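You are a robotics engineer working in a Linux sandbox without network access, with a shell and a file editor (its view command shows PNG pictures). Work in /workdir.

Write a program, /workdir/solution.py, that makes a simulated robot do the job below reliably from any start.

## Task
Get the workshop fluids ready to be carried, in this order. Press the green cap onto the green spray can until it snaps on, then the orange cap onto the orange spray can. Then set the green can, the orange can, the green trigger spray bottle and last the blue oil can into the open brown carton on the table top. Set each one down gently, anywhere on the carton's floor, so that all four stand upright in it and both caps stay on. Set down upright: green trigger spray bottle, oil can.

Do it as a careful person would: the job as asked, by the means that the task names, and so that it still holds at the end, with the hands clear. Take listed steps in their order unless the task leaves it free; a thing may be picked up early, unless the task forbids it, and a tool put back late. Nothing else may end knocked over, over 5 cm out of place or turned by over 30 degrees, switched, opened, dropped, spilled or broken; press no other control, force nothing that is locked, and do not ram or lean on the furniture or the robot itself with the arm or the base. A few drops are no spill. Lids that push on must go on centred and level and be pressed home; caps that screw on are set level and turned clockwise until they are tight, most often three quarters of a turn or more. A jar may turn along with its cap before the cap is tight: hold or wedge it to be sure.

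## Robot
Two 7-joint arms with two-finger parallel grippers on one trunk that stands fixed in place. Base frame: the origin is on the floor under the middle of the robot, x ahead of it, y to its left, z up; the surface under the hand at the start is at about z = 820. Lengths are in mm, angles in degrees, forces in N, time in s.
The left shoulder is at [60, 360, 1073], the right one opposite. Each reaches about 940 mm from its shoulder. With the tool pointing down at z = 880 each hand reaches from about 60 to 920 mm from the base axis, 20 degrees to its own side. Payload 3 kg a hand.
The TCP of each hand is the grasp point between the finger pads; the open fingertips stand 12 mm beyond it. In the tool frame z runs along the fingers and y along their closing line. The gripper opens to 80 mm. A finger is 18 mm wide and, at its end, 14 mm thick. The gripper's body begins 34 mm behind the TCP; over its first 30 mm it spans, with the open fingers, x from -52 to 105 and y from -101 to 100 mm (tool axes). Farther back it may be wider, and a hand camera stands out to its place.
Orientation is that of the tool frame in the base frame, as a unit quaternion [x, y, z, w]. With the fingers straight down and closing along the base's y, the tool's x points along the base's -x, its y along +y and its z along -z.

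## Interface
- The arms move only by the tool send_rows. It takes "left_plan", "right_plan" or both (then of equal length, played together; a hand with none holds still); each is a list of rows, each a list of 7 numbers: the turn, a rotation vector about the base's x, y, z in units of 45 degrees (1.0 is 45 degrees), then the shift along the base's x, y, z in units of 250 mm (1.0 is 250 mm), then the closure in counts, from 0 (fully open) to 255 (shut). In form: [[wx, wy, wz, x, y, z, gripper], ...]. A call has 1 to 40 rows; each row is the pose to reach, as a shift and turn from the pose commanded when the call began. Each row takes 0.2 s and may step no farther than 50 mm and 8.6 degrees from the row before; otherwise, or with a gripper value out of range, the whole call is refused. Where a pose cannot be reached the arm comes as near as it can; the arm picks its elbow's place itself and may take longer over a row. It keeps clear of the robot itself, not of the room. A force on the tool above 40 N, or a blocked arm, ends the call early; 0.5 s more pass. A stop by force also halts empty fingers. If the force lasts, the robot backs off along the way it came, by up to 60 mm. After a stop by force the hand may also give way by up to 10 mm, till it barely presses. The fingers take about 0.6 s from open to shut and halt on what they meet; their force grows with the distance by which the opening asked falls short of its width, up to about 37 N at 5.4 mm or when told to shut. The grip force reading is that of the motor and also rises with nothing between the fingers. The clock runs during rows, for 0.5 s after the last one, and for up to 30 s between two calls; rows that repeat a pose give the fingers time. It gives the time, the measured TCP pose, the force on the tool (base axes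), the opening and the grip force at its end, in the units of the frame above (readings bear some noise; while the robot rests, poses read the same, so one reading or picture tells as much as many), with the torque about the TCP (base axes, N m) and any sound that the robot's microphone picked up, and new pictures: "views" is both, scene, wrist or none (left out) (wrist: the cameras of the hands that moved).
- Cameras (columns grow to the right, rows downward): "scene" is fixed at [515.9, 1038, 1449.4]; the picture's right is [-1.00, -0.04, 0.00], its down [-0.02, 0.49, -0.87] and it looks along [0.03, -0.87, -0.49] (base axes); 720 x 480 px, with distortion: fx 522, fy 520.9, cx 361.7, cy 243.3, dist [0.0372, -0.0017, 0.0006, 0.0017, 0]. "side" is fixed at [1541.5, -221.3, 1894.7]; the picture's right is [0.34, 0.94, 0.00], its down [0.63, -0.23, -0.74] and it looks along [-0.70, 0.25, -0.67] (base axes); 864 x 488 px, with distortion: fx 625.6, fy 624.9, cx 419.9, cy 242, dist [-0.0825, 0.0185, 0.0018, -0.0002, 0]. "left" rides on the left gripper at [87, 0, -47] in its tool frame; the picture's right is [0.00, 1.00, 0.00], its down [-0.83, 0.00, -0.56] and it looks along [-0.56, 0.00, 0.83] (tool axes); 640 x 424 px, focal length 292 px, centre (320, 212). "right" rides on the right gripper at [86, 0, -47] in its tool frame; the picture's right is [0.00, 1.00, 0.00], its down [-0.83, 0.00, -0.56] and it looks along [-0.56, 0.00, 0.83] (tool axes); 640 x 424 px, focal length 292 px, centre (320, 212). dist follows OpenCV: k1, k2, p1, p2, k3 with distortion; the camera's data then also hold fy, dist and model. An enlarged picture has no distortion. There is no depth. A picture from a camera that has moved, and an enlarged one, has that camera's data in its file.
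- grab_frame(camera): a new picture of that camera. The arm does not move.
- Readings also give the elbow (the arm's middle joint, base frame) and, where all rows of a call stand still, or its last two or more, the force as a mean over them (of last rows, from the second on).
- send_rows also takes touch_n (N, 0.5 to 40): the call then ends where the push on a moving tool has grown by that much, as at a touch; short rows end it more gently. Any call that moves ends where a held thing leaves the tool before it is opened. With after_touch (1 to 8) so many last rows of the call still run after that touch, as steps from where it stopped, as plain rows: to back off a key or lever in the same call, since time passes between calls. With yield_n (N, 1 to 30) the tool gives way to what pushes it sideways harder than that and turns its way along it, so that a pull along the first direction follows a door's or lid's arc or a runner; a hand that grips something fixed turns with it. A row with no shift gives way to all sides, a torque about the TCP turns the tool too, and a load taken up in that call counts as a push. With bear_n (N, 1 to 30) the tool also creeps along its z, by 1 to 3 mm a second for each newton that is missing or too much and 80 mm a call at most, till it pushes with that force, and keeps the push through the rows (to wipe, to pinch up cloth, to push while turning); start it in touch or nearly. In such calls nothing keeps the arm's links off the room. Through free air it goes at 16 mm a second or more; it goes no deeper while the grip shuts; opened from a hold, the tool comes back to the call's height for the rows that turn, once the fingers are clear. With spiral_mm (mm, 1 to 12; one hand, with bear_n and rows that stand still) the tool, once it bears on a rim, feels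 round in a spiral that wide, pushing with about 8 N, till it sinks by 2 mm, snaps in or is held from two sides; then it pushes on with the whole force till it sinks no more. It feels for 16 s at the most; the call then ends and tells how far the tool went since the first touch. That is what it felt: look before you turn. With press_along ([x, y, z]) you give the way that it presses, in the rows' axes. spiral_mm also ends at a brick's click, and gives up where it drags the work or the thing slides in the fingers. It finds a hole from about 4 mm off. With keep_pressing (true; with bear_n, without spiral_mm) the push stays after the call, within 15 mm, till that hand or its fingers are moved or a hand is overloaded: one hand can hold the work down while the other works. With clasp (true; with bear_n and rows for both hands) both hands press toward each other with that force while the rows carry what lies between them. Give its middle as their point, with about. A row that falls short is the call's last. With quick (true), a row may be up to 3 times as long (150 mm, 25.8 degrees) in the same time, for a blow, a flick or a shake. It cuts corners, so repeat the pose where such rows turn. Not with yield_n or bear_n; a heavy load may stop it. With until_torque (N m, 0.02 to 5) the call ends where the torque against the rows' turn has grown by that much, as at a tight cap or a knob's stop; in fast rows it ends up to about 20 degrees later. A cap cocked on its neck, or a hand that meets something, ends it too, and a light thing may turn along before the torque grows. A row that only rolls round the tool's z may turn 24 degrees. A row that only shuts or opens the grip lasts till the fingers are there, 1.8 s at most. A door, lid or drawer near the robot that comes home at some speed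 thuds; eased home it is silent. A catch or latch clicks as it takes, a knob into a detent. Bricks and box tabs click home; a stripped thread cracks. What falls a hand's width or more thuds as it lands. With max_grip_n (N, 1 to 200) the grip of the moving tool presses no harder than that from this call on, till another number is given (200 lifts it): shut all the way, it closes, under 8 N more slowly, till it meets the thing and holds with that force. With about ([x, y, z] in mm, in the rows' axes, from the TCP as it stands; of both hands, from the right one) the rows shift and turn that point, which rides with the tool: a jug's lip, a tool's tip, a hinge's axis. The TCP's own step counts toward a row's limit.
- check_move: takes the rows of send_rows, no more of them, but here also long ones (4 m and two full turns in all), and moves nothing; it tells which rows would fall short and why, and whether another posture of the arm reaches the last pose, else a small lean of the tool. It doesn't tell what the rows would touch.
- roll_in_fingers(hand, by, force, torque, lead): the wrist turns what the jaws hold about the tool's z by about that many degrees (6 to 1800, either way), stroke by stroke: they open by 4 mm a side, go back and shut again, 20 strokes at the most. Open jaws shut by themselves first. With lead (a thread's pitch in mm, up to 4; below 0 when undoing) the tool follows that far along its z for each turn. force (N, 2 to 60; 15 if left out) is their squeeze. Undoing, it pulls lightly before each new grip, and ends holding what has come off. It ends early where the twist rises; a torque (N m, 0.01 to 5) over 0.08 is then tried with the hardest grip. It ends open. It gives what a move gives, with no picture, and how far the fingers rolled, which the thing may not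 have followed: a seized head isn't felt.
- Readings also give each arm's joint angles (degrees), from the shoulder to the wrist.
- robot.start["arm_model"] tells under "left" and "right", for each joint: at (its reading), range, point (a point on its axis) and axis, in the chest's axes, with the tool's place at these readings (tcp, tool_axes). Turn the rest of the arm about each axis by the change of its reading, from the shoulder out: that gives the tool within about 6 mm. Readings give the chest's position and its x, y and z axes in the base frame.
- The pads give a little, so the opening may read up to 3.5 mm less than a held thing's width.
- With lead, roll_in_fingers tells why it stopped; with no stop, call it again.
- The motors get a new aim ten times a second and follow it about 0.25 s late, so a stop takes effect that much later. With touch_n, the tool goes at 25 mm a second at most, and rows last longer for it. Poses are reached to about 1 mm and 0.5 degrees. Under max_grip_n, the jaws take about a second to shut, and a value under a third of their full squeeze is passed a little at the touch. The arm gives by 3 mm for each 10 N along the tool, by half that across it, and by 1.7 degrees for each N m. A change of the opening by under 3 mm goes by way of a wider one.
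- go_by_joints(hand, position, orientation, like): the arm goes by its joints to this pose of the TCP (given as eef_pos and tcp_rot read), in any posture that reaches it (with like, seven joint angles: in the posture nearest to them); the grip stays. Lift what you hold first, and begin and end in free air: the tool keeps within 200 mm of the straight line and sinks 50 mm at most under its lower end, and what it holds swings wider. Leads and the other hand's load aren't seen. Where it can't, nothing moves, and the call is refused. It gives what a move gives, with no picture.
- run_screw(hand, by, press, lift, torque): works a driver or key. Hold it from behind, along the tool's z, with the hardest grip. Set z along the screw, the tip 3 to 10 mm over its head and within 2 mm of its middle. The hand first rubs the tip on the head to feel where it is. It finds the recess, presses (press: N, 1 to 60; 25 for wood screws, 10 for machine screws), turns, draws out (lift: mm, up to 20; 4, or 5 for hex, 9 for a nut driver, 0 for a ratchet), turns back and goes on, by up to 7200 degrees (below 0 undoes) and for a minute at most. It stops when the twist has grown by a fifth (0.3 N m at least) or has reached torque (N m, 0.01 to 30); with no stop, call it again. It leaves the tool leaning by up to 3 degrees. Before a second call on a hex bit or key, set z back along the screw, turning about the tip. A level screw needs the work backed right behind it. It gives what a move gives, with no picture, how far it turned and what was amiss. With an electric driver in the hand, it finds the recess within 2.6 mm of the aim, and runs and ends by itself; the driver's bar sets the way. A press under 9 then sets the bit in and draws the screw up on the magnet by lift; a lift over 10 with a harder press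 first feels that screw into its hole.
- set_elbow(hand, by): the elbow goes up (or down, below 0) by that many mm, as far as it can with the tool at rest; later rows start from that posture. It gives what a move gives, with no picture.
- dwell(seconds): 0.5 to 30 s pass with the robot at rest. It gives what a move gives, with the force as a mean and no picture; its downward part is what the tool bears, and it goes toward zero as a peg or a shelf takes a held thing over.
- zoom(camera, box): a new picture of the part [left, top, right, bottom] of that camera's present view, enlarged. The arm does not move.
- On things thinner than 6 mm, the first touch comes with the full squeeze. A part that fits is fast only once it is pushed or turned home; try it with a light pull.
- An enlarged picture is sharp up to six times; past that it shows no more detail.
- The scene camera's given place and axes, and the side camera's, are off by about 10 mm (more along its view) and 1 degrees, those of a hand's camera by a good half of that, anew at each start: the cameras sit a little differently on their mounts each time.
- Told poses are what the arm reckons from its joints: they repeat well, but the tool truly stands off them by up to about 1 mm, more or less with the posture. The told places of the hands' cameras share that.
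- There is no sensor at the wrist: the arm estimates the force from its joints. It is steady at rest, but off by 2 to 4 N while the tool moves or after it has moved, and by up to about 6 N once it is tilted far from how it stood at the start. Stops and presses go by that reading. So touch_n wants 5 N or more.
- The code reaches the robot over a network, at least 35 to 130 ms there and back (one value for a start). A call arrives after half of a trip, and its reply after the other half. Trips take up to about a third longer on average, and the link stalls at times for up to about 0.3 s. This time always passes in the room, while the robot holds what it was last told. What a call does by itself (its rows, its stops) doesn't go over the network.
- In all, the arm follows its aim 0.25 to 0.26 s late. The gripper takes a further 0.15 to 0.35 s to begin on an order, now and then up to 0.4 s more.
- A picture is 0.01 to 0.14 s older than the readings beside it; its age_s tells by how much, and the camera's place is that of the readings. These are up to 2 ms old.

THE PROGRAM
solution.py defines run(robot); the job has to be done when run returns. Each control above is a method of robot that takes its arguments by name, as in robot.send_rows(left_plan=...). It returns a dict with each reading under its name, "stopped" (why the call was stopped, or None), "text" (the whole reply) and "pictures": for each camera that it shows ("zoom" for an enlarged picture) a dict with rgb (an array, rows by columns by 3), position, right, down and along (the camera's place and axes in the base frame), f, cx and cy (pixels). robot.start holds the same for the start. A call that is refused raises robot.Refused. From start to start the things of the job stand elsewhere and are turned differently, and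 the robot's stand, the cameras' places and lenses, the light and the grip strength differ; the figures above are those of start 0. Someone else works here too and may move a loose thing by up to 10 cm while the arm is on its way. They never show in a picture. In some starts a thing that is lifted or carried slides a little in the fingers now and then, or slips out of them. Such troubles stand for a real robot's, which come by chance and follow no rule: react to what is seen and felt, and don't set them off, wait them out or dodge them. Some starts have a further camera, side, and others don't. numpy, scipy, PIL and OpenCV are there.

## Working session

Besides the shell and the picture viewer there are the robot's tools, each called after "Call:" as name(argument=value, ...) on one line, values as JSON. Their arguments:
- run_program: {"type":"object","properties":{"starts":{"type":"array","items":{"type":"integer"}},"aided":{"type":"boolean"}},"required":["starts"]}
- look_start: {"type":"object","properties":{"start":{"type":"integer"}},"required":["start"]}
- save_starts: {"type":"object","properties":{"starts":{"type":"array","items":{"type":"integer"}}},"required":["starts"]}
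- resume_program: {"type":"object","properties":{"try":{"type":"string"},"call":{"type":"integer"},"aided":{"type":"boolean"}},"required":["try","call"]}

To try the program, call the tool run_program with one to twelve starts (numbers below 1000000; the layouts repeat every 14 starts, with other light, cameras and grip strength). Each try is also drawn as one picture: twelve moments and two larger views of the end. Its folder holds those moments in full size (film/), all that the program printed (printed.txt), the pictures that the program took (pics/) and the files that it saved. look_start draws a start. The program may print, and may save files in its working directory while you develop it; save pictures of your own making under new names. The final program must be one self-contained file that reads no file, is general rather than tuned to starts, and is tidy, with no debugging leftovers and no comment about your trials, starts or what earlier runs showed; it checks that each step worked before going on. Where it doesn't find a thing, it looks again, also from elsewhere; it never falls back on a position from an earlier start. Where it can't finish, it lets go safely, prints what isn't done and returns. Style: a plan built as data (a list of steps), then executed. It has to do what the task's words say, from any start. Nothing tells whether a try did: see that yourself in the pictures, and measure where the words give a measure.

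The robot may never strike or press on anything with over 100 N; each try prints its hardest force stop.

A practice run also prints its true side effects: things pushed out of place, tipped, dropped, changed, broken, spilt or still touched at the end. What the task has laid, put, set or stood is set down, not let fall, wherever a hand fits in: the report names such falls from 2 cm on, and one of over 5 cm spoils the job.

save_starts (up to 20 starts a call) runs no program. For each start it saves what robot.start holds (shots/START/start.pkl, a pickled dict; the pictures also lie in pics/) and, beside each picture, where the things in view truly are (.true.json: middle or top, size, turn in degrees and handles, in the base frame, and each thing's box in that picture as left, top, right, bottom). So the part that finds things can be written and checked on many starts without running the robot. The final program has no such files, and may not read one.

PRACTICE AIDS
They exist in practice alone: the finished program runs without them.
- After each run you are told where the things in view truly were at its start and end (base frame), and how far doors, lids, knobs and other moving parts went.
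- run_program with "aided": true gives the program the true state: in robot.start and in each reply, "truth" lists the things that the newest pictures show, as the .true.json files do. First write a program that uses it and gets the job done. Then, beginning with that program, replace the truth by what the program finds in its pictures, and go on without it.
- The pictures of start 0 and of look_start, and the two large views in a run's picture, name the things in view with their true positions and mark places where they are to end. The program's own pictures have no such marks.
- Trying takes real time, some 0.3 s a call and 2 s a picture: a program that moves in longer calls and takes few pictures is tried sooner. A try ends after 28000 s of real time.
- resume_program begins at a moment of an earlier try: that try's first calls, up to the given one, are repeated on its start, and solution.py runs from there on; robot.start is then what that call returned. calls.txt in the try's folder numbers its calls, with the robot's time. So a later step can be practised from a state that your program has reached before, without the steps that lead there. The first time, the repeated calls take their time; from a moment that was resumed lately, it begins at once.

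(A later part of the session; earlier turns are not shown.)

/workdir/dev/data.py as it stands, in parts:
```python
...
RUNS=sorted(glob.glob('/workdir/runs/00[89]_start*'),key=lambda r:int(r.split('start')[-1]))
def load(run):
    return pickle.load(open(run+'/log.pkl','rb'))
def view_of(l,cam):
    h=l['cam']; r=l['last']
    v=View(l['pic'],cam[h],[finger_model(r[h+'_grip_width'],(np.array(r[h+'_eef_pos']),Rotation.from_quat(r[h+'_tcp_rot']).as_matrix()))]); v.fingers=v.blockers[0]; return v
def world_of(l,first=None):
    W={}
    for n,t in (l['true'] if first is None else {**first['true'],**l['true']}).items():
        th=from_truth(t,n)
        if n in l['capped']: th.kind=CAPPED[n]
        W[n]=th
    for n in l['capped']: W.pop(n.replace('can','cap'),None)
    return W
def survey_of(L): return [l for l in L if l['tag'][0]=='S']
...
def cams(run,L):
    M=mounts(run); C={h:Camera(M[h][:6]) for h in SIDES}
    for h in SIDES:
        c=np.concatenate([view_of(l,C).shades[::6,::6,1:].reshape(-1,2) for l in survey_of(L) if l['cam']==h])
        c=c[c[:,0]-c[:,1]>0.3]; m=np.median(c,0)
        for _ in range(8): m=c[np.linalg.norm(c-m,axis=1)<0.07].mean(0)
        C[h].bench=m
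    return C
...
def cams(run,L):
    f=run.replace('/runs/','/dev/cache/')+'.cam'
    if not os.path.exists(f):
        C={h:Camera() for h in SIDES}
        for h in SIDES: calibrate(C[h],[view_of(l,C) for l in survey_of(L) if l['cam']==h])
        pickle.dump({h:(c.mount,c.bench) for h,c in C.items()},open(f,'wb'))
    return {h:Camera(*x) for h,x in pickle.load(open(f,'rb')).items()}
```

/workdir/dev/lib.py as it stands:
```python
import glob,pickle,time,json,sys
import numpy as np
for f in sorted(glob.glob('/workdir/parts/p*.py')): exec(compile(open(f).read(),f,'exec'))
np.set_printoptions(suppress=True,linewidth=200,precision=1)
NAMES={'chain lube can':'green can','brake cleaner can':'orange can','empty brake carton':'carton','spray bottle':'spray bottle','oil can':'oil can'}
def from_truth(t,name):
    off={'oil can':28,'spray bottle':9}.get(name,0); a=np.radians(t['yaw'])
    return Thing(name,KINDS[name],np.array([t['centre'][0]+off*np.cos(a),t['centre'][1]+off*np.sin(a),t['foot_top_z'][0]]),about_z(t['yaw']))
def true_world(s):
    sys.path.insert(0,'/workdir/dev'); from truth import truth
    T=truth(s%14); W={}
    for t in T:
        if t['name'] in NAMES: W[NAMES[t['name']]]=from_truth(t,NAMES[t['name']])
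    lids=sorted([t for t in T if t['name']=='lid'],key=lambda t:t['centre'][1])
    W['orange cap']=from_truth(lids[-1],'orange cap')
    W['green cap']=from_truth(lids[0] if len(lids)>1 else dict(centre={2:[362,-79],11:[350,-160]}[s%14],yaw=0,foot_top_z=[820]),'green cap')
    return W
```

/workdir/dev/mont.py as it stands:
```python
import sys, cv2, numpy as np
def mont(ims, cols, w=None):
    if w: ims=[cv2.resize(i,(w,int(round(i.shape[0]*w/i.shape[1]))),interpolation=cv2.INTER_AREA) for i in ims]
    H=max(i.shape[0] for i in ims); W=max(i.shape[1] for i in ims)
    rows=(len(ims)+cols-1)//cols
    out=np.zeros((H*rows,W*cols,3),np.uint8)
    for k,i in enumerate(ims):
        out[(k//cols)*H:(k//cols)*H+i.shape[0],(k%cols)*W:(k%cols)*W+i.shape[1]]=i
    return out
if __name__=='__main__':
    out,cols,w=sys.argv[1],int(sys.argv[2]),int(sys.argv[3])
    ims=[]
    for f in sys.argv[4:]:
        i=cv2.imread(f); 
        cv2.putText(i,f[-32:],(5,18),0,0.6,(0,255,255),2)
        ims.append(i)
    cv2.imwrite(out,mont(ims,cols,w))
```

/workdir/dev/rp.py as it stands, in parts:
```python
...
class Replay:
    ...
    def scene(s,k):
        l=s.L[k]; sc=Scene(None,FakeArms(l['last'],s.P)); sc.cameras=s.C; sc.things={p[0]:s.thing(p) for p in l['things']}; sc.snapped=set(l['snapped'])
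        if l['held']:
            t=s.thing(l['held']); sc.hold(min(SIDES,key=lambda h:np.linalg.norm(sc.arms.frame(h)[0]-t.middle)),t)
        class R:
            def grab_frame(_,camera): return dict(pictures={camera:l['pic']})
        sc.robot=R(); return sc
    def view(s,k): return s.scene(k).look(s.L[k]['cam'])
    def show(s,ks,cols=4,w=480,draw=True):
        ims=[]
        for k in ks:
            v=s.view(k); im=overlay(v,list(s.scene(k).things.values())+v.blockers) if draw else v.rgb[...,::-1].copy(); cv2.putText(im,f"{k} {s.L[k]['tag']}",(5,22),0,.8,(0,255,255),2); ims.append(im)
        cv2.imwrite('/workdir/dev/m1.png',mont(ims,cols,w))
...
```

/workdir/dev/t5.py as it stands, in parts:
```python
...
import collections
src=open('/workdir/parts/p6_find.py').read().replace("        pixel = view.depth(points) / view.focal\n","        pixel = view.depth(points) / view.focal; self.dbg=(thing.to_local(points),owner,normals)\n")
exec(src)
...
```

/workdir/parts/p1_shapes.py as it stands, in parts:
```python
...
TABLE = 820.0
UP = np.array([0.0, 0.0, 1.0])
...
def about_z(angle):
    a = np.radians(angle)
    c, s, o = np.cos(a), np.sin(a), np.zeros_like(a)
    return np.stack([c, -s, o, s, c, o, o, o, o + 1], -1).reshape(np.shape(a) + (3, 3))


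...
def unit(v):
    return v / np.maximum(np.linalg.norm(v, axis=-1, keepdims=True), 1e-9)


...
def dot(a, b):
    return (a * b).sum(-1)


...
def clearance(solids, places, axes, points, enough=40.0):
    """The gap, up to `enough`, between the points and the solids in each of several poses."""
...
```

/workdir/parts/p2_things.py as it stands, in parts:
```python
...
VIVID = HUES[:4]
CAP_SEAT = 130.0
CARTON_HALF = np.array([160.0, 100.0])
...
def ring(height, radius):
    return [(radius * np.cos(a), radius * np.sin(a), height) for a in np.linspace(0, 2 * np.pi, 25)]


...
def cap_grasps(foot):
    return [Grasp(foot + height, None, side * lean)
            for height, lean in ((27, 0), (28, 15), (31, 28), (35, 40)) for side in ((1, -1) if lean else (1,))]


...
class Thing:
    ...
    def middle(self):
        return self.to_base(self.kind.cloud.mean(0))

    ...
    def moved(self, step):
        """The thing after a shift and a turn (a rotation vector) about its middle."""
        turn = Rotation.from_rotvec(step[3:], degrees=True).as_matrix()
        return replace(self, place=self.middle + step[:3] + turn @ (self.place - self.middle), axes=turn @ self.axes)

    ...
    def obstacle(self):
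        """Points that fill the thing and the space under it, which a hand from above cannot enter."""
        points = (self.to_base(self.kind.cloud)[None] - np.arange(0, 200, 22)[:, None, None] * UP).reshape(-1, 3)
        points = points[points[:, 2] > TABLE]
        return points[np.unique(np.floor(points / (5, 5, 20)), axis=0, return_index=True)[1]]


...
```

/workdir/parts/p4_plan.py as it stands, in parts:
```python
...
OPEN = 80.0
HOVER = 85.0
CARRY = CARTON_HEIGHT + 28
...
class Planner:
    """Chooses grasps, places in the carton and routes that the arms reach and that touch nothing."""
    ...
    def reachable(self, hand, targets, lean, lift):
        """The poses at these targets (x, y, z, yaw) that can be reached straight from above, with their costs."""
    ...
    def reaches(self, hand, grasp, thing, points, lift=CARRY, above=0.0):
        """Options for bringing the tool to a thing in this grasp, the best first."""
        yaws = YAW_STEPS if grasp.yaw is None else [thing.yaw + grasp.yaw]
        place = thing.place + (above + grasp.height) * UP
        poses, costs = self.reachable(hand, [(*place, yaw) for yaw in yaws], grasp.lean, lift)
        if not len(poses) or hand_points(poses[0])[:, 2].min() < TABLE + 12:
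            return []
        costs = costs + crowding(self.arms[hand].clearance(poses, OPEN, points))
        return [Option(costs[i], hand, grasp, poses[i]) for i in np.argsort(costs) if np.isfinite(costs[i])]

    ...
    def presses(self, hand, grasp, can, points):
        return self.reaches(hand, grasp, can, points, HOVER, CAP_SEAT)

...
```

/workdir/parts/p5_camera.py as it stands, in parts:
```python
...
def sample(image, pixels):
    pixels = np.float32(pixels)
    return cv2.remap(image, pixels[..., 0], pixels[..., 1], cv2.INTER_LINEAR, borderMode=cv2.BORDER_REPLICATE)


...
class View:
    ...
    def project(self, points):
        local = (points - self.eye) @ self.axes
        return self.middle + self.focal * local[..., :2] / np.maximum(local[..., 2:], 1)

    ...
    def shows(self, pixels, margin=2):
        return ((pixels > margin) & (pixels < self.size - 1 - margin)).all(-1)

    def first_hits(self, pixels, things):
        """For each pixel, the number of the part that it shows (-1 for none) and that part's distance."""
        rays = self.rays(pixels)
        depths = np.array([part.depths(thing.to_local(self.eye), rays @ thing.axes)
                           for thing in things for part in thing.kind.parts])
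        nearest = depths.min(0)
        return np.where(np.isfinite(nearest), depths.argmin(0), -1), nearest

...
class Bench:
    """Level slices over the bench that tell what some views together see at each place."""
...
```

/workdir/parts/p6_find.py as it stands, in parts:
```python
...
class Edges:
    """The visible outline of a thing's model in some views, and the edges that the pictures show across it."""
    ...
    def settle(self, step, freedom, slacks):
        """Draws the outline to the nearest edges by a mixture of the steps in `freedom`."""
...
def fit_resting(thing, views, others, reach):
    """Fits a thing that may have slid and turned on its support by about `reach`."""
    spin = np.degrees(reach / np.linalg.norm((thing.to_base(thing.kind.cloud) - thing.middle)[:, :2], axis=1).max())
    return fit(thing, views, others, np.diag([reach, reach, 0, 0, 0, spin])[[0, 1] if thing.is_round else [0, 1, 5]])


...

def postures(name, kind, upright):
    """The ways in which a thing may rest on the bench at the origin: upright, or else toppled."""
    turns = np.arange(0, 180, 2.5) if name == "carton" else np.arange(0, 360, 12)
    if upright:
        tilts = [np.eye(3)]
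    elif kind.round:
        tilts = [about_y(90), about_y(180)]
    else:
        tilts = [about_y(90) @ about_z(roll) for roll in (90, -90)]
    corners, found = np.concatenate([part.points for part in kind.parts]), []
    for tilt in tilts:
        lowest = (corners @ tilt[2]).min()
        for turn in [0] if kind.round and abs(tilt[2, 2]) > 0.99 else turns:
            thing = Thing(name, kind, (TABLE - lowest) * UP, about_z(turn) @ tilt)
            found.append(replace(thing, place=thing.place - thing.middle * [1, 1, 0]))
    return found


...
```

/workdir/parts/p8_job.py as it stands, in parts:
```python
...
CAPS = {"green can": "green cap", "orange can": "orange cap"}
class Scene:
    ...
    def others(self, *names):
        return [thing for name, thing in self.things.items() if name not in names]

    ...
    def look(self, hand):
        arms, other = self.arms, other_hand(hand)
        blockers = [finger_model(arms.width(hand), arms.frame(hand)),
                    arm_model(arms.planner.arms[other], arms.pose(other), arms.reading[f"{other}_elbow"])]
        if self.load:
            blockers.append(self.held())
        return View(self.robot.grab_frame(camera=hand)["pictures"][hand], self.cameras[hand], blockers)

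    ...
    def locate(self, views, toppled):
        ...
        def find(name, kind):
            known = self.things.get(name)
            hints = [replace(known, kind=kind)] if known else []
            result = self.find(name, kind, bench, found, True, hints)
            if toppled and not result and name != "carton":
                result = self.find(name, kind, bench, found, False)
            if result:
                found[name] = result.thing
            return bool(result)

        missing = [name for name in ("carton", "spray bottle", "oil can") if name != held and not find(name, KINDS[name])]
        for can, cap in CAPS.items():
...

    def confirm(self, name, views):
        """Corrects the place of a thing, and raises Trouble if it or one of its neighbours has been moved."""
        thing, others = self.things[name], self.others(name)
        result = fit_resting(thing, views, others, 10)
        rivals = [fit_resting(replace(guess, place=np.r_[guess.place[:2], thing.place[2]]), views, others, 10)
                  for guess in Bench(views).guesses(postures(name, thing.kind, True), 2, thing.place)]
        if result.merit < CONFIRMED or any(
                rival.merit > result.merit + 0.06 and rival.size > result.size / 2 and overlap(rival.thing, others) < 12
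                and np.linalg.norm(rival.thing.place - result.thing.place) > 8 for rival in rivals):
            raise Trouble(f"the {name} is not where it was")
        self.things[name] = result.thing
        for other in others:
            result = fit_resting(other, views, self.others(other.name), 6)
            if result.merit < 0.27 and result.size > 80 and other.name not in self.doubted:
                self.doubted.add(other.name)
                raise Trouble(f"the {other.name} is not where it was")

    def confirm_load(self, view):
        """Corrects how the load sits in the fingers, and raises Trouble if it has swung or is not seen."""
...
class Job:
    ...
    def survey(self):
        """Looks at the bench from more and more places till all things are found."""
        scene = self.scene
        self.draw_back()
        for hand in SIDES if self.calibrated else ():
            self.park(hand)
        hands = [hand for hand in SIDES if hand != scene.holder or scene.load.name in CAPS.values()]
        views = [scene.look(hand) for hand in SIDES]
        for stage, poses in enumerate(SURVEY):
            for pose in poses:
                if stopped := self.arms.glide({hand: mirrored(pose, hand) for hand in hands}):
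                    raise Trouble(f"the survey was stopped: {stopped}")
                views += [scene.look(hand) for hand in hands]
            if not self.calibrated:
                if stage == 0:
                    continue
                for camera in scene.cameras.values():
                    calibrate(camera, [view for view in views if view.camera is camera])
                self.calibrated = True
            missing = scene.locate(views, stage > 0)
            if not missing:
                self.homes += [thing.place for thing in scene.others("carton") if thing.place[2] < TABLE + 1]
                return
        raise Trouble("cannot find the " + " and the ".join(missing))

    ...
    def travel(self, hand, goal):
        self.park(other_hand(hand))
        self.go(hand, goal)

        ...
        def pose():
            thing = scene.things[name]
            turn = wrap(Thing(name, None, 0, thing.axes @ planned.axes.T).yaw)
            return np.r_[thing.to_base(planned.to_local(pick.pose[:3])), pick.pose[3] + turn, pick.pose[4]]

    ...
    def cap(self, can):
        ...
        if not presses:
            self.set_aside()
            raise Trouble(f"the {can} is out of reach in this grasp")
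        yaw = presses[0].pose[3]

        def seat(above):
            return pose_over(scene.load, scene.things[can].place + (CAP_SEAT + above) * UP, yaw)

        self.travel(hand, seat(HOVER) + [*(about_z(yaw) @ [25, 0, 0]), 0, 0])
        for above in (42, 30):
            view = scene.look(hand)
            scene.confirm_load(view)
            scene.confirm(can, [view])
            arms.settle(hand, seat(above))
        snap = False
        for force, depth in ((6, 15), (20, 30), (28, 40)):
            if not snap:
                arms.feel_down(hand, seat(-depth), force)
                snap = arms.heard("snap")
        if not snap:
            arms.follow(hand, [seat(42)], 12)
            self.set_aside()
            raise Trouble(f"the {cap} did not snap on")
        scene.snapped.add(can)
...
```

```bash
cd /workdir; sed -n 120,400p runs/011_start18/trace.txt | grep -v '^look' | cut -c1-200 | awk 'NR<45 || NR>150'
```

```text
180.8 l [643.8, 376.8, 1050.4, -29.9, -39.6] F[0.3, -0.1, 0.3] w59.8  
## trouble: the orange can is not where it was
182.8 l [643.6, 376.4, 1119.9, -29.9, -39.8] F[0.4, 1.3, -0.6] w59.8  
184.8 l [521.7, 423.0, 1184.6, -7.5, -39.6] F[1.2, 1.8, 0.5] w59.8  
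186.8 l [399.3, 470.6, 1250.1, 14.8, -39.8] F[0.9, 1.2, 0.8] w59.8  
188.0 l [400.8, 469.5, 1250.2, 15.2, -39.8] F[0.7, 2.2, 1.0] w59.8  
191.0 l [589.8, 200.3, 1230.2, -15.1, -23.9] F[0.5, 1.5, 1.2] w59.8  
194.3 l [620.6, 230.0, 1279.8, 59.8, -20.5] F[-0.3, 1.1, 1.0] w59.8  
locate 6 missing [] carton[760, 33, 820]y93t0 spray bottle[524, 154, 820]y177t0 oil can[499, -101, 820]y-122t0 green can[838, -353, 820]y0t0 orange can[640, 379, 820]y0t0
200.4 r [509.6, -350.5, 1265.4, -4.9, -0.9] F[-0.8, 0.5, 0.2] w79.7  
203.0 r [399.9, -469.4, 1249.2, 50.0, 18.0] F[1.4, 0.0, 1.1] w79.7  
204.2 r [400.1, -470.4, 1250.3, 49.8, 18.0] F[0.5, 0.6, 0.3] w79.7  
206.1 l [641.6, 314.3, 1186.5, 52.6, -29.6] F[1.1, 2.1, 2.2] w59.8  
208.0 l [661.2, 400.1, 1093.1, 45.0, -40.1] F[0.3, 2.0, 0.8] w13.7  (left hand): the held thing left the tool; the commanded pose is now the measured one ['heard: thud']
## trouble: the left hand was stopped: stopped in row 6 (left hand): the held thing left the tool; the commanded pose is now the measured one
209.8 l [661.2, 400.3, 1093.1, 45.0, -40.1] F[0.5, 2.1, 0.7] w79.9  
211.2 l [661.0, 399.7, 1119.5, 45.0, -40.1] F[1.2, 2.7, 0.4] w79.9  
213.8 l [530.8, 435.5, 1185.4, -2.5, -11.1] F[0.4, 1.9, 0.7] w79.9  
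216.4 l [400.0, 470.1, 1249.8, -50.4, 18.3] F[2.1, 0.2, 0.1] w79.9  
219.5 l [589.6, 199.8, 1230.2, -14.7, -24.0] F[-1.0, 1.7, 1.0] w79.9  
222.9 l [620.4, 230.0, 1279.7, 60.1, -20.1] F[-0.3, 1.9, 0.9] w79.9  
locate 6 missing [] carton[760, 35, 820]y93t0 spray bottle[524, 154, 820]y177t0 oil can[499, -101, 820]y-122t0 green can[838, -353, 820]y0t0 orange can[641, 380, 820]y0t0 orange cap[705, 441, 820]y0t0
229.3 r [509.6, -350.6, 1265.2, -4.7, -0.8] F[-0.4, 0.7, 0.2] w79.7  
231.9 r [400.4, -470.1, 1249.6, 49.7, 17.9] F[0.3, 0.9, 1.1] w79.7  
235.7 l [662.8, 335.7, 1141.2, -37.3, 3.7] F[0.6, 0.5, 0.9] w79.9  
239.5 l [704.1, 439.6, 1002.8, -135.2, 28.0] F[-0.3, 2.0, 1.4] w79.9  
240.9 l [704.4, 441.1, 936.3, -135.0, 28.1] F[0.4, 2.8, 0.7] w79.9  
242.5 l [702.5, 435.5, 921.1, -135.0, 28.0] F[0.6, 2.4, 1.0] w79.9  
246.5 l [702.1, 435.7, 851.0, -135.0, 28.0] F[0.2, 1.9, 2.0] w79.9  
248.5 l [702.1, 435.7, 851.0, -135.0, 28.0] F[0.2, 1.9, 2.2] w65.3  
250.1 l [701.9, 435.5, 881.0, -135.0, 28.0] F[-0.2, 2.3, 0.4] w65.3  
252.4 l [702.0, 435.3, 1063.4, -134.9, 28.1] F[0.6, 3.5, 0.2] w65.3  
254.6 l [677.3, 398.2, 1065.2, -97.6, 27.7] F[0.3, 2.0, 0.4] w65.3  
256.8 l [652.2, 360.5, 1065.1, -60.0, 28.1] F[0.4, 1.8, 1.3] w65.3  
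258.5 l [639.3, 377.0, 1021.2, -60.0, 28.1] F[-0.7, 1.0, 0.5] w65.3  
260.0 l [640.5, 378.6, 1012.3, -59.9, 27.9] F[-1.1, 2.4, 9.0] w65.3  
261.2 l [640.7, 378.2, 1012.1, -59.8, 27.9] F[-1.5, 2.6, 18.0] w65.3  
262.3 l [640.3, 378.2, 1012.4, -60.0, 28.0] F[0.3, 2.3, 4.7] w65.3  (left hand): the force on the tool changed by as much as was asked; the commanded pose now li 
263.7 l [640.4, 378.1, 1012.4, -59.8, 27.9] F[-1.4, 3.2, 5.4] w65.3  (left hand): the force on the tool changed by as much as was asked; the commanded pose now li 
265.2 l [642.1, 377.8, 1012.4, -60.2, 27.8] F[-1.9, 2.6, 6.5] w65.3  (left hand): the force on the tool changed by as much as was asked; the commanded pose now li 
266.4 l [639.6, 378.0, 1019.2, -60.2, 27.8] F[-0.2, 1.4, -0.5] w65.3  
267.9 l [639.3, 377.4, 1062.1, -60.2, 27.8] F[-1.1, 1.0, -0.6] w65.3  
270.1 l [672.5, 409.9, 1062.3, -97.3, 28.1] F[0.6, 2.0, 0.5] w65.3  
272.3 l [704.2, 441.2, 1062.2, -135.0, 28.1] F[-0.3, 1.3, 1.7] w65.3  
489.2 l [702.2, 455.8, 932.0, -90.3, 15.7] F[-0.9, 0.8, 1.1] w65.3  
493.8 l [701.9, 456.1, 848.2, -89.7, 15.5] F[-0.3, 1.2, 2.0] w65.3 0 (left hand): the force on the tool changed by as much as was asked; the commanded pose now l 
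495.1 l [701.8, 456.0, 848.2, -89.8, 15.6] F[-0.3, 1.1, 2.1] w79.9  
497.1 l [701.5, 456.2, 933.2, -89.8, 15.6] F[-0.3, 2.6, 0.1] w79.9  
## trouble: the orange cap did not snap on
499.3 l [702.2, 456.3, 1018.2, -89.7, 15.5] F[-0.8, 1.6, -0.2] w79.9  
501.3 l [550.5, 462.5, 1134.4, -69.9, 16.6] F[0.5, 1.1, -0.4] w79.9  
503.3 l [400.1, 470.3, 1249.7, -49.9, 18.2] F[-0.4, 0.9, -0.2] w79.9  
506.1 l [590.3, 199.9, 1229.8, -15.2, -24.4] F[0.1, 2.6, -0.4] w79.9  
509.5 l [619.9, 229.8, 1280.5, 60.1, -20.0] F[-0.4, 2.9, 0.9] w79.9  
locate 6 missing [] carton[760, 35, 820]y93t0 spray bottle[524, 154, 820]y177t0 oil can[499, -101, 820]y-122t0 green can[838, -353, 820]y0t0 orange can[640, 380, 820]y0t0 orange cap[702, 461, 820]y-0t
515.8 r [509.8, -349.9, 1264.8, -4.9, -0.7] F[-0.5, -0.5, 0.2] w79.7  
518.4 r [400.4, -470.2, 1250.0, 49.8, 18.0] F[0.4, 1.2, 1.0] w79.7  
521.6 l [660.6, 346.4, 1142.1, -14.9, -2.4] F[-0.3, 0.8, -0.6] w79.9  
524.8 l [702.2, 460.5, 1002.4, -89.8, 15.2] F[-0.2, 0.0, 1.7] w79.9  
526.2 l [701.3, 460.6, 933.0, -89.9, 14.9] F[-0.6, 1.7, 0.7] w79.9  
527.5 l [702.2, 455.8, 918.1, -90.0, 14.8] F[-0.6, 1.5, 0.9] w79.9  
531.5 l [702.5, 456.2, 847.8, -90.0, 14.9] F[0.0, 1.7, 1.3] w79.9  
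533.6 l [702.5, 456.1, 847.9, -90.0, 14.9] F[0.0, 2.0, 1.3] w65.3  
535.2 l [702.3, 456.0, 877.6, -90.0, 14.9] F[0.1, 2.2, 0.0] w65.3  
537.4 l [702.3, 455.9, 1061.5, -89.9, 15.4] F[-0.5, 2.2, 0.6] w65.3  
539.2 l [679.2, 410.3, 1061.8, -67.9, 14.5] F[0.2, 1.4, -0.7] w65.3  
541.1 l [656.6, 363.4, 1061.7, -44.8, 15.1] F[0.3, 1.0, -1.1] w65.3  
542.3 l [655.7, 364.1, 1062.9, -44.8, 14.8] F[0.3, 0.0, -0.7] w65.3  
544.0 l [638.8, 377.8, 1017.9, -45.3, 14.8] F[-0.8, -0.2, 2.0] w65.3  
545.4 l [639.4, 378.0, 1009.1, -44.8, 14.9] F[-3.4, 0.9, 10.1] w65.3  
546.6 l [639.4, 377.8, 1008.9, -45.2, 14.9] F[-1.7, 1.1, 17.9] w65.3  
547.7 l [639.4, 377.8, 1009.2, -45.1, 14.8] F[-1.2, 0.8, 3.7] w65.3  (left hand): the force on the tool changed by as much as was asked; the commanded pose now li 
549.1 l [639.4, 377.8, 1009.2, -45.2, 15.1] F[-1.2, 1.2, 4.7] w65.3  (left hand): the force on the tool changed by as much as was asked; the commanded pose now li 
550.7 l [640.8, 378.1, 1009.2, -45.1, 15.3] F[-1.1, -0.5, 6.9] w65.3  (left hand): the force on the tool changed by as much as was asked; the commanded pose now li 
551.9 l [639.0, 377.9, 1015.9, -45.1, 15.0] F[-0.5, 1.5, -0.4] w65.3  
## trouble: there is no room for the orange cap
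553.9 l [638.9, 377.3, 1100.9, -45.1, 15.0] F[0.2, -0.1, -1.0] w65.3  
556.0 l [519.5, 423.8, 1175.4, -15.1, 14.8] F[0.0, 0.6, -0.7] w65.3  
557.9 l [400.1, 469.7, 1250.1, 15.1, 14.6] F[0.1, 0.9, -0.4] w65.3  
560.7 l [590.7, 200.1, 1229.8, -15.1, -23.7] F[-2.1, 0.9, 1.1] w65.3  
564.4 l [619.1, 230.0, 1280.6, 60.2, -19.9] F[0.1, 2.5, -0.4] w65.3  
locate 6 missing [] carton[760, 34, 820]y93t0 spray bottle[524, 154, 820]y177t0 oil can[499, -101, 820]y-122t0 green can[838, -353, 820]y0t0 orange can[640, 380, 820]y0t0
570.5 r [510.0, -350.0, 1265.2, -4.8, -1.0] F[0.3, 0.9, 0.3] w79.7  
573.1 r [400.2, -470.6, 1249.6, 49.8, 18.0] F[1.5, 1.6, 1.5] w79.7  
574.2 r [400.2, -469.1, 1250.7, 49.7, 18.0] F[1.5, 0.1, 1.0] w79.7  
576.9 l [638.3, 295.6, 1170.5, 7.3, -2.6] F[-1.4, 0.8, -0.2] w65.3  
579.5 l [657.2, 360.9, 1060.6, -44.6, 14.8] F[-0.7, 1.1, 0.1] w65.3  
581.1 l [639.0, 378.2, 1017.2, -45.3, 15.1] F[-0.1, 0.4, 0.7] w65.3  
582.5 l [640.7, 377.6, 1009.2, -44.8, 14.6] F[-0.5, 0.6, 9.9] w65.3  
583.8 l [640.6, 377.5, 1009.0, -45.2, 15.2] F[-1.8, 1.0, 20.1] w65.3  
585.0 l [640.5, 377.4, 1008.9, -44.7, 15.1] F[0.5, 0.8, 27.9] w65.3  
586.2 l [640.5, 377.2, 1008.8, -45.3, 14.8] F[-0.1, 0.4, 36.4] w65.3  
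587.2 l [641.7, 377.7, 1008.6, -45.3, 14.7] F[-0.3, 1.0, 6.7] w65.3  (left hand): the force on the tool passed its limit at 43 N (the readings are from after the  
588.6 l [641.9, 378.6, 1008.8, -45.2, 14.9] F[0.5, 0.7, 4.9] w65.3  (left hand): the force on the tool changed by as much as was asked; the commanded pose now li 
590.2 l [642.2, 378.4, 1008.9, -45.1, 14.9] F[0.6, 1.8, 6.2] w65.3  (left hand): the force on the tool changed by as much as was asked; the commanded pose now li 
591.4 l [639.9, 376.5, 1015.1, -45.1, 14.9] F[-0.3, 1.2, -1.1] w65.3  
## trouble: there is no room for the orange cap
593.4 l [639.7, 376.7, 1099.8, -45.1, 14.9] F[0.7, 0.7, -0.5] w65.3  
595.4 l [519.9, 422.7, 1175.3, -14.9, 14.9] F[0.2, 1.2, -0.4] w65.3  
597.4 l [399.8, 469.9, 1249.8, 14.8, 14.8] F[1.8, 0.3, -1.0] w65.3  
600.2 l [590.1, 200.5, 1229.9, -14.7, -24.3] F[-1.1, 1.5, 0.2] w65.3  
```

```bash
cd /workdir/dev; export OPENBLAS_NUM_THREADS=1; grep '^look' ../runs/011_start18/trace.txt | sed -n 50,72p | tr '\n' ';'; python3 - <<'E'
exec(open('rp.py').read().split("if __name__")[0])
R=Replay('011_start18')
ks=[k for k,l in enumerate(R.L) if l['tag']=='take']
print(ks)
R.show([17,18]+ks[4:8]+[12,13],4,480,False)
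E
```

```text
look 49 left survey;look 50 right survey;look 51 left survey;look 52 right survey;look 53 left survey;look 54 right survey;look 55 left survey;look 56 right survey;look 57 left take;look 58 left take;look 59 left cap;look 60 left cap;look 61 left let_go;look 62 left survey;look 63 right survey;look 64 left survey;look 65 right survey;look 66 left survey;look 67 right survey;look 68 left take;look 69 left take;look 70 left cap;look 71 left cap;[12, 13, 17, 18, 57, 58, 68, 69, 79, 80, 90, 91, 101, 102]
```

View /workdir/dev/m1.png

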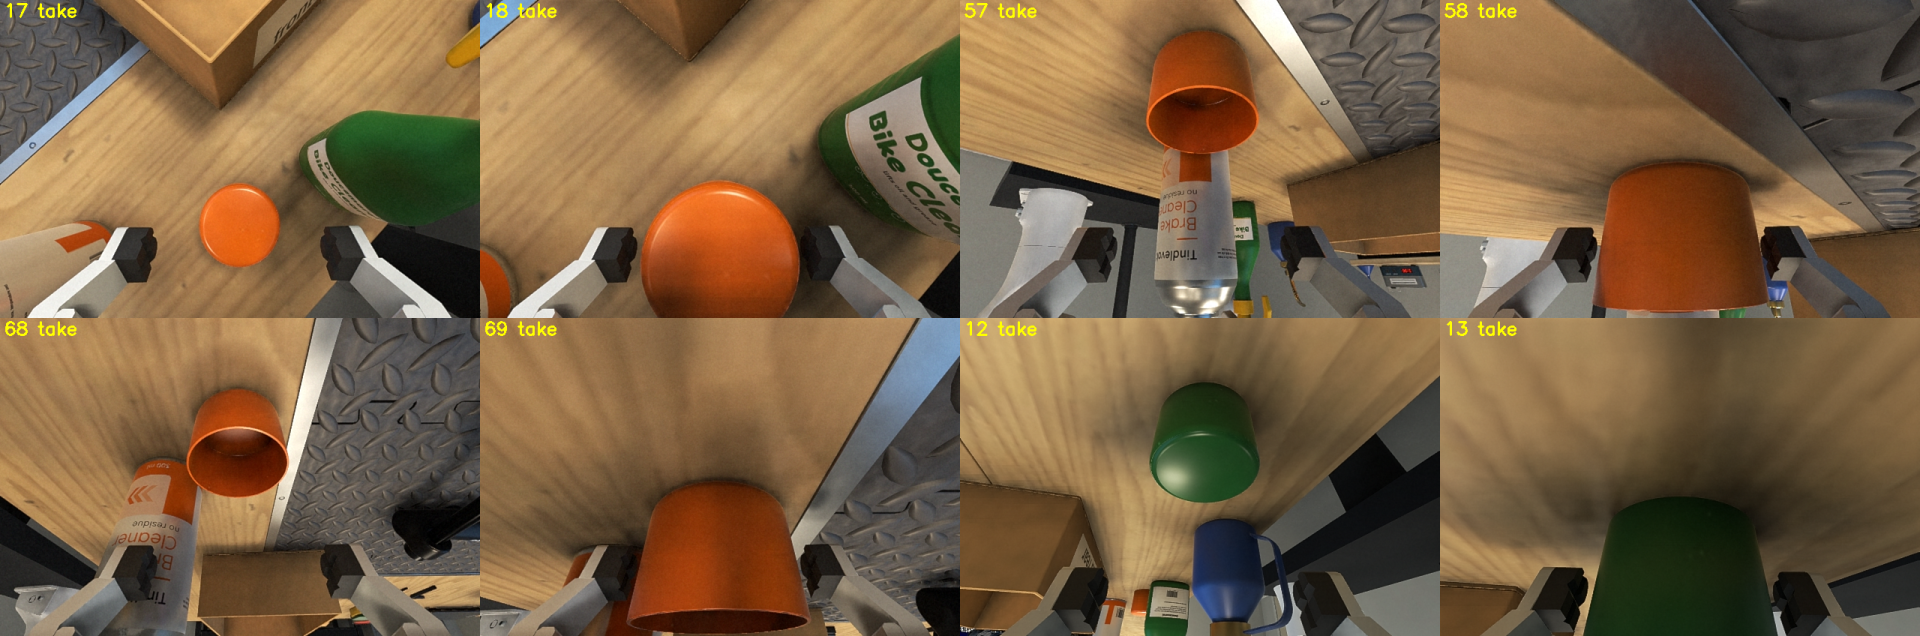

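```bash
cd /workdir/dev; export OPENBLAS_NUM_THREADS=1; cat > t12.py <<'E'
exec(open('rp.py').read().split("if __name__")[0])
def cue(cap,views,others):
    a=np.linspace(0,2*np.pi,24,endpoint=False); out=[]
    c=np.r_[cap.middle[:2],cap.middle[2]-23]
    for v in views:
        vals=[]
        for rings in (((45,8),(45,16),(45,22)),((15,32.5),(25,32.3),(33,32.1))):
            P=c+np.concatenate([np.c_[r*np.cos(a),r*np.sin(a),0*a+z] for z,r in rings]); px=v.project(P)
            h,d=v.first_hits(px,v.scene(cap,others)); ok=(h==0)&(np.abs(d-np.linalg.norm(P-v.eye,axis=1))<3)&v.shows(px)
            if rings[0][0]!=45: ok&=dot(unit((P-c)*[1,1,0]),unit(v.eye-P))>0.25
            vals.append(np.median(sample(v.shades,px[None,ok])[0,:,0]) if ok.sum()>10 else np.nan)
        out.append(vals[0]-vals[1])
    return np.array(out)
np.set_printoptions(precision=2)
for run in RUNS:
    L=load(run); C=cams(run,L); S=survey_of(L); V=[view_of(l,C) for l in S]; W={}
    for l in S: W.update(world_of(l))
    for n in ('green cap','orange cap'):
        if n in W:
            c=cue(W[n],V,list(W.values())); c=c[np.isfinite(c)]; print(run[-7:],n,np.median(c).round(2),c.min().round(2),c.max().round(2),len(c))
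    for l in L:
        if l['tag'].startswith('lost') and run.endswith('14'):
            W=world_of(l); print(l['tag'],l['cam'],l['true'].get('green cap')); 
R=Replay('011_start18')
for ks in (range(51,57),range(62,68),[57],[68],[79],[90],[101],[17],[12]):
    sc=R.scene(ks[-1]+1); n='green cap' if ks[0]==12 else 'orange cap'
    print(ks,cue(sc.things[n],[R.view(k) for k in ks],sc.others()))
E
python3 t12.py
```

```text
start14 green cap 0.57 0.29 1.11 8
start14 orange cap 0.72 0.7 0.72 3
start15 green cap 0.44 0.33 0.67 4
start15 orange cap 0.52 0.41 0.93 5
start16 green cap 0.4 0.31 0.69 6
start16 orange cap 0.65 0.43 0.73 6
start17 green cap 0.47 0.34 0.62 5
start17 orange cap 0.58 0.47 0.68 5
start18 green cap 0.48 0.28 0.62 6
start18 orange cap 0.57 0.39 0.82 5
start19 green cap 0.57 0.32 0.7 5
start19 orange cap 0.62 0.43 0.7 6
start20 green cap 0.43 0.3 0.65 5
start20 orange cap 0.47 0.39 0.64 4
start21 green cap 0.54 0.26 0.78 8
start21 orange cap 0.78 0.64 1.15 3
start22 green cap 0.43 0.31 0.75 4
start22 orange cap 0.7 0.37 1.06 4
start23 green cap 0.56 0.29 0.93 9
start23 orange cap 0.61 0.37 0.68 5
start24 green cap 0.48 0.38 0.64 5
start24 orange cap 0.54 0.38 0.92 5
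start25 orange cap 0.56 0.5 0.71 6
start26 green cap 0.66 0.57 0.8 4
start26 orange cap 0.58 0.45 0.85 7
start27 green cap 0.45 0.29 0.66 7
start27 orange cap 0.67 0.51 0.83 4
range(51, 57) [-0.27 -0.2    nan   nan   nan   nan]
range(62, 68) [-0.29 -0.22   nan   nan   nan   nan]
[57] [-0.21]
[68] [-0.47]
[79] [-0.46]
[90] [-0.48]
[101] [-0.46]
[17] [nan]
[12] [0.32]
```

```bash
cd /workdir; python3 - <<'E'
import re
def sub(f,a,b,n=1):
    s=open(f).read(); assert s.count(a)>=1,(f,a); open(f,'w').write(s.replace(a,b) if n==0 else s.replace(a,b,n))
sub('parts/p2_things.py','((27, 0), (28, 15), (31, 28), (35, 40))','((22, 0), (23, 15), (28, 28), (32, 40))')
sub('parts/p4_plan.py','< TABLE + 12','< TABLE + 7')
sub('parts/p6_find.py','def postures(','''def turned_right(cap, views, others):
    """The cap with its closed end up if its upper end is lit, and with its hollow up if that end is dark."""
    foot, contrasts = cap.middle - CAP_HEIGHT / 2 * UP, []
    top, wall = (foot + np.concatenate([ring(*size) for size in sizes])
                 for sizes in (((45, 8), (45, 16), (45, 22)), ((15, 32.5), (25, 32.3), (33, 32.1))))
    for view in views:
        shades = []
        for points in (top, wall[dot(unit((wall - foot) * [1, 1, 0]), unit(view.eye - wall)) > 0.25]):
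            pixels = view.project(points)
            seen = (view.first_hits(pixels, view.scene(cap, others))[0] == 0) & view.shows(pixels)
            if seen.sum() > 10:
                shades.append(np.median(sample(view.shades, pixels[None, seen])[..., 0]))
        if len(shades) == 2:
            contrasts.append(shades[0] - shades[1])
    if contrasts and (np.median(contrasts) > 0.08) != (cap.tilt < 90):
        return cap.moved([0, 0, 0, 0, 180, 0])
    return cap


def postures(''')
sub('parts/p2_things.py','CAP_SEAT = 130.0','CAP_HEIGHT, CAP_SEAT = 45.0, 130.0')
sub('parts/p8_job.py','''            if result:
                found[name] = result.thing
''','''            if result:
                found[name] = result.thing
                if name in CAPS.values() and result.thing.is_round:
                    found[name] = turned_right(result.thing, views, list({**self.things, **found}.values()))
''')
sub('parts/p8_job.py','''    def confirm(self, name, views):
        """Corrects the place of a thing, and raises Trouble if it or one of its neighbours has been moved."""
        thing, others = self.things[name], self.others(name)
        result = fit_resting(thing, views, others, 10)
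''','''    def confirm(self, name, views, if_in_sight=False):
        """Corrects the place of a thing, and raises Trouble if it or one of its neighbours has been moved."""
        thing, others = self.things[name], self.others(name)
        if if_in_sight and len(Edges(thing, views, others, 1).pixel) < 45:
            return
        result = fit_resting(thing, views, others, 10)
''')
sub('parts/p8_job.py','''        self.travel(hand, seat(HOVER) + [*(about_z(yaw) @ [25, 0, 0]), 0, 0])
        for above in (42, 30):
            view = scene.look(hand)
            scene.confirm_load(view)
            scene.confirm(can, [view])
            arms.settle(hand, seat(above))
        snap = False
''','''        past_the_cap = about_z(yaw) @ [25 + 0.9 * max(-presses[0].pose[4], 0), 0, 0]
        self.travel(hand, seat(HOVER) + [*past_the_cap, 0, 0])
        for close in (False, True):
            view = scene.look(hand)
            scene.confirm_load(view)
            scene.confirm(can, [view], close)
            arms.settle(hand, seat(42))
        snap = False
''')
sub('parts/p8_job.py','''            if not missing:
''','''            if any(t.tilt > 5 for t in scene.things.values()): raise SystemError("toppled")
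            if not missing:
''')
E
cd dev; export OPENBLAS_NUM_THREADS=1; time python3 tp.py 2>&1 | tail -30 | cut -c1-220; sed -n 1,40p tp.py
```

```text
0 |r 0 c0.2^215|l -40 c2.6^215|r 28 c0.6+1.2^121|l 15 c0.3+0.4^121|l -15 c0.4+0.7^120|l 30 c1.3+1.2^188 5s
1 |r 0 c0.8^215|l -28 c1.9^215|r 0 c0.0+0.0^121|l 0 c0.1+0.0^121|l 0 c0.0+0.6^263|r -30 c0.6+0.6^121 8s
2 |r -15 c1.3^215|l -28 c2.7^215|r -15 c0.3+0.3^120|l 0 c0.1+0.6^121|l 12 c0.3+0.4^120|l 30 c0.7+0.7^121 6s
3 |r 15 c1.1^215|l 0 c0.4^215|r 28 c0.5+0.6^121|l 15 c0.3+0.6^121|l 0 c0.2+0.4^121|r 30 c0.6+1.0^121 5s
4 |r 15 c1.1^215 NOCAP|r 15 c0.3+0.8^121|l 15 c0.4+0.7^121|l 15 c0.3+0.3^121|l -38 c1.1+1.2^263 5s
5 |r 0 c0.1^215|l -28 c4.3^215|r 28 c0.6+0.8^121|l 28 c0.6+1.3^121|l -30 c0.7+1.7^187|l 30 c0.8+1.2^121 4s
6 |r -15 c1.2^215|l -28 c1.9^215|r 0 c0.0+0.4^121|l 0 c0.0+0.4^121|l 0 c0.1+0.0^121|r -30 c1.3+0.6^121 7s
7 |r 0 c0.1^215|l -40 c4.9^215|r 28 c0.6+0.7^121|l 15 c0.3+0.6^121|l 0 c0.2+0.3^121|r 30 c0.7+1.4^121 5s
8 |r -28 c1.9^215|l 28 c3.8^215|r 0 c0.0+0.0^121|l 0 c0.0+0.0^121|l 0 c0.0+0.5^263|r -30 c0.6+0.7^121 6s
9 |r 28 c2.4^215|l -15 c1.2^215|r 28 c0.6+0.8^121|l 28 c0.6+0.8^121|l -15 c0.3+0.8^120|l 30 c0.6+1.3^188 5s
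10 |r 0 c0.5^215|l -28 c1.8^215|r 0 c0.0+0.0^121|l 0 c0.0+0.0^121|l 0 c0.1+0.4^263|r 30 c0.8+0.8^121 8s
11 |r 0 c3.4^215|l 28 c2.9^215|r 0 c0.5+0.1^121|l 15 c0.3+0.4^121|r 0 c0.6+0.2^188|r -30 c0.7+1.0^121 8s
12 |r 28 c1.9^215|l 0 c0.1^215|r 28 c0.7+1.1^121|l 15 c0.3+0.4^121|r 15 c0.8+0.4^213|r 30 c0.6+1.1^121 5s
13 |r -15 c1.2^215|l 15 c3.5^263|r 28 c0.5+0.7^121|l 28 c0.6+0.6^121|l 0 c0.2+1.1^188|r -30 c2.0+1.0^121 5s
exec(open('/workdir/dev/lib.py').read())
from mont import mont
st=pickle.load(open('/workdir/shots/3/start.pkl','rb')); P=Planner(st)
ims=[]
def Load(t,g):
    A=tool_axes([0,0,0,g.yaw or 0,g.lean]); return Thing(t.name,t.kind,-g.height*UP@A,A.T)
def sim(W,tag,draw=True):
    t0=time.time(); out=tag+' '
    im=np.full((520,400,3),255,np.uint8); px=lambda p:np.int32(np.stack([(p[...,0]-230)*.5,260-p[...,1]*.4*1.0],-1))
    px=lambda p:np.int32(np.stack([(p[...,0]-230)*.5,260-p[...,1]*.5],-1))
    def dots(p,c):
        for q in px(p): cv2.circle(im,tuple(q),0,c)
    for t in W.values(): dots(t.to_base(t.kind.cloud),(150,150,150))
    cur={h:np.array([450,480*s,1200,0,0.]) for h,s in SIDES.items()}; park=dict(cur)
    oth=lambda *n:[t for k,t in W.items() if k not in n]
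    def go(h,a,b,load,pts,c):
        r=P.route(h,a,b,load,pts)
        if r is None: return ' NOROUTE'
        if load: cv2.polylines(im,[px(np.array(r))],False,c)
        return '^%d'%(max(w[2] for w in r)-TABLE-upright_grasp(load).height) if load else ''
    for c in('green','orange'):
        cap,can=W[c+' cap'],W[c+' can']; o=P.cap_picks(cap,can,oth(cap.name,can.name))
        if not o: out+=' NOCAP'; W.pop(cap.name); W[can.name]=replace(can,kind=CAPPED[can.name]); continue
        o=o[0]; pr=P.presses(o.hand,o.grasp,can,obstacles(oth(cap.name,can.name)))[0]
        out+=f'|{o.hand[0]} {o.grasp.lean} c{o.cost:.1f}'
        out+=go(o.hand,park[o.hand],raised(o.pose,HOVER),None,obstacles(oth()),0)
        out+=go(o.hand,raised(o.pose,30),raised(pr.pose,HOVER),Load(cap,o.grasp),obstacles(oth(cap.name)),(0,0,0))
        W.pop(cap.name); W[can.name]=replace(can,kind=CAPPED[can.name])
    order=['green can','orange can','spray bottle','oil can']
    for i,n in enumerate(order):
        rest=[W[k] for k in order[i:]]
        picks=[P.picks(t,obstacles([x for x in W.values() if x.name not in order[i:i+j+1]])) for j,t in enumerate(rest)]
        L=P.layouts(rest,picks,W['carton'],[x for x in W.values() if x.name not in order[i:]+['carton']])
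        if not L: out+=f' NOLAYOUT({n},{len(picks[0])})'; continue
        o=L[0]; pk=[p for p in picks[0] if p.hand==o.hand and p.grasp==o.grasp][0]
        col=[(0,160,0),(0,120,255),(160,0,160),(255,0,0)][i]
        out+=f'|{o.hand[0]} {o.grasp.lean} c{pk.cost:.1f}+{o.cost-pk.cost:.1f}'
        out+=go(o.hand,park[o.hand],raised(pk.pose,HOVER),None,obstacles(oth()),0)
        out+=go(o.hand,raised(pk.pose,30),raised(o.pose,CARRY),Load(W[n],o.grasp),obstacles(oth(n)),col)
        W[n]=standing_at(W[n],o)
real	1m22.254s
user	1m22.033s
sys	0m0.128s
```

```bash
cd /workdir/dev; export OPENBLAS_NUM_THREADS=1; cat > t13.py <<'E'
exec(open('/workdir/dev/lib.py').read())
st=pickle.load(open('/workdir/shots/3/start.pkl','rb')); P=Planner(st)
for lay in (4,5,7,8,13):
  W=true_world(lay); cap=W['orange cap']; print(lay,{n:(t.place[:2].round().tolist(),round(t.yaw)) for n,t in W.items()})
  obs={n:t.obstacle() for n,t in W.items() if n!='orange cap'}
  for h,lean in ((22,0),(23,15),(23,-15),(28,28),(28,-28),(30,-34),(32,-40),(35,-40),(35,-48)):
    poses,costs=P.reachable('left',[(*(cap.place+h*UP),y) for y in range(0,360,5)],lean,CARRY)
    G=np.array([P.arms['left'].clearance(poses,OPEN,o) for o in obs.values()]); g=G.min(0); i=g.argmax()
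    print('  ',h,lean,poses[i,3],g[i].round(1),costs[i].round(1),{n:round(x) for n,x in zip(obs,G[:,i]) if x<25})
E
python3 t13.py
```

```text
4 {'green can': ([834.0, -351.0], -30), 'orange can': ([639.0, 378.0], -176), 'carton': ([757.0, 34.0], -87), 'spray bottle': ([523.0, 152.0], 177), 'oil can': ([498.0, -101.0], -122), 'orange cap': ([560.0, 250.0], -90), 'green cap': ([570.0, -250.0], -90)}
   22 0 0.0 -37.2 0.2 {'orange can': 24, 'spray bottle': -37}
   23 15 65.0 -17.4 1.8 {'carton': 3, 'spray bottle': -17}
   23 -15 -120.0 -14.4 0.7 {'orange can': 23, 'carton': 5, 'spray bottle': -14}
   28 28 -100.0 -2.2 0.6 {'orange can': -2, 'spray bottle': 17}
   28 -28 45.0 3.2 0.6 {'orange can': 4, 'carton': 3, 'spray bottle': 5}
   30 -34 130.0 6.8 2.4 {'orange can': 7, 'spray bottle': 13}
   32 -40 130.0 6.8 2.6 {'orange can': 7, 'spray bottle': 16}
   35 -40 135.0 7.9 3.2 {'orange can': 10, 'spray bottle': 8}
   35 -48 125.0 2.2 2.3 {'orange can': 2}
5 {'green can': ([743.0, -397.0], -109), 'orange can': ([667.0, 369.0], 95), 'carton': ([809.0, 0.0], -90), 'spray bottle': ([455.0, 224.0], -133), 'oil can': ([614.0, 57.0], 55), 'orange cap': ([619.0, 250.0], -90), 'green cap': ([629.0, -250.0], -90)}
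   22 0 0.0 -45.5 0.1 {'orange can': -5, 'spray bottle': -45}
   23 15 -140.0 1.8 0.5 {'orange can': 3, 'carton': 24, 'spray bottle': 2}
   23 -15 40.0 1.8 0.4 {'orange can': 3, 'carton': 24, 'spray bottle': 2}
   28 28 -210.0 3.4 2.1 {'orange can': 3, 'carton': 4, 'spray bottle': 23, 'oil can': 6}
   28 -28 -55.0 12.7 0.6 {'spray bottle': 13, 'oil can': 17}
   30 -34 -65.0 9.6 0.7 {'carton': 22, 'spray bottle': 10, 'oil can': 12}
   32 -40 -25.0 2.8 0.7 {'orange can': 3, 'carton': 10, 'oil can': 8}
   35 -40 -65.0 3.3 0.8 {'carton': 12, 'spray bottle': 20, 'oil can': 3}
   35 -48 -30.0 -2.6 0.9 {'orange can': 10, 'carton': -3, 'oil can': 0}
7 {'green can': ([782.0, -325.0], -70), 'orange can': ([715.0, 305.0], -95), 'carton': ([771.0, 48.0], -96), 'spray bottle': ([602.0, 205.0], 77), 'oil can': ([545.0, 3.0], -48), 'orange cap': ([600.0, 309.0], -90), 'green cap': ([610.0, -191.0], -90)}
   22 0 -50.0 1.1 0.2 {'orange can': 2, 'spray bottle': 1}
   23 15 -40.0 9.6 1.4 {'spray bottle': 10}
   23 -15 120.0 -8.7 2.1 {'orange can': 14, 'spray bottle': -9}
   28 28 -80.0 -1.7 0.6 {'orange can': -2, 'spray bottle': -1}
   28 -28 115.0 -5.4 0.9 {'orange can': 18, 'spray bottle': -5}
   30 -34 130.0 6.0 1.6 {'spray bottle': 6}
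   32 -40 140.0 20.0 2.8 {'spray bottle': 20}
   35 -40 140.0 18.9 2.8 {'spray bottle': 19}
   35 -48 135.0 22.7 2.5 {'spray bottle': 23}
8 {'green can': ([628.0, -323.0], -148), 'orange can': ([539.0, 222.0], -178), 'carton': ([616.0, -1.0], -101), 'spray bottle': ([387.0, 113.0], 136), 'oil can': ([391.0, -33.0], 96), 'orange cap': ([450.0, 255.0], -90), 'green cap': ([460.0, -245.0], -90)}
   22 0 25.0 -19.1 0.8 {'orange can': -10, 'spray bottle': -19}
   23 15 40.0 1.2 2.3 {'orange can': 1, 'spray bottle': 7}
   23 -15 -140.0 1.2 1.9 {'orange can': 1}
   28 28 -55.0 30.6 2.9 {}
   28 -28 110.0 16.9 1.8 {'orange can': 17}
   30 -34 110.0 17.2 1.8 {'orange can': 17}
   32 -40 110.0 18.4 1.8 {'orange can': 18}
   35 -40 110.0 17.7 1.8 {'orange can': 18}
   35 -48 115.0 20.8 2.6 {'orange can': 21}
13 {'green can': ([827.0, -302.0], -38), 'orange can': ([635.0, 447.0], 164), 'carton': ([786.0, -47.0], -79), 'spray bottle': ([681.0, 314.0], -103), 'oil can': ([551.0, 98.0], 6), 'orange cap': ([600.0, 282.0], -90), 'green cap': ([610.0, -218.0], -90)}
   22 0 -20.0 0.5 0.1 {'spray bottle': 1}
   23 15 55.0 12.2 0.9 {'spray bottle': 12}
   23 -15 -115.0 7.6 0.6 {'spray bottle': 8}
   28 28 -45.0 -3.4 1.9 {'orange can': 8, 'spray bottle': -3}
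   28 -28 -115.0 7.1 0.7 {'spray bottle': 7}
   30 -34 -120.0 11.2 0.8 {'spray bottle': 11, 'oil can': 24}
   32 -40 -125.0 13.7 1.0 {'spray bottle': 14, 'oil can': 16}
   35 -40 -125.0 15.1 1.0 {'spray bottle': 15, 'oil can': 15}
   35 -48 -150.0 9.8 2.7 {'spray bottle': 14, 'oil can': 10}
```

```bash
cd /workdir/dev; export OPENBLAS_NUM_THREADS=1; cat > t14.py <<'E'
exec(open('data.py').read())
ims=[]
for run in RUNS:
    L=load(run); C=cams(run,L); S=survey_of(L); V=[view_of(l,C) for l in S]
    st=[]
    for v in V:
        im,seen=Bench.lay(v,np.float32(v.rgb[...,::-1]),TABLE,1); im[~seen]=np.nan; st.append(im)
    m=np.nan_to_num(np.nanmedian(st,0)); im=np.uint8(m)[::-1]
    ims.append(cv2.resize(im,None,fx=1.45,fy=1.45))
cv2.imwrite('m1.png',np.vstack([np.hstack(ims[:7]),np.hstack(ims[7:])]))
E
python3 t14.py 2>/dev/null
```

```text
(no output)
```

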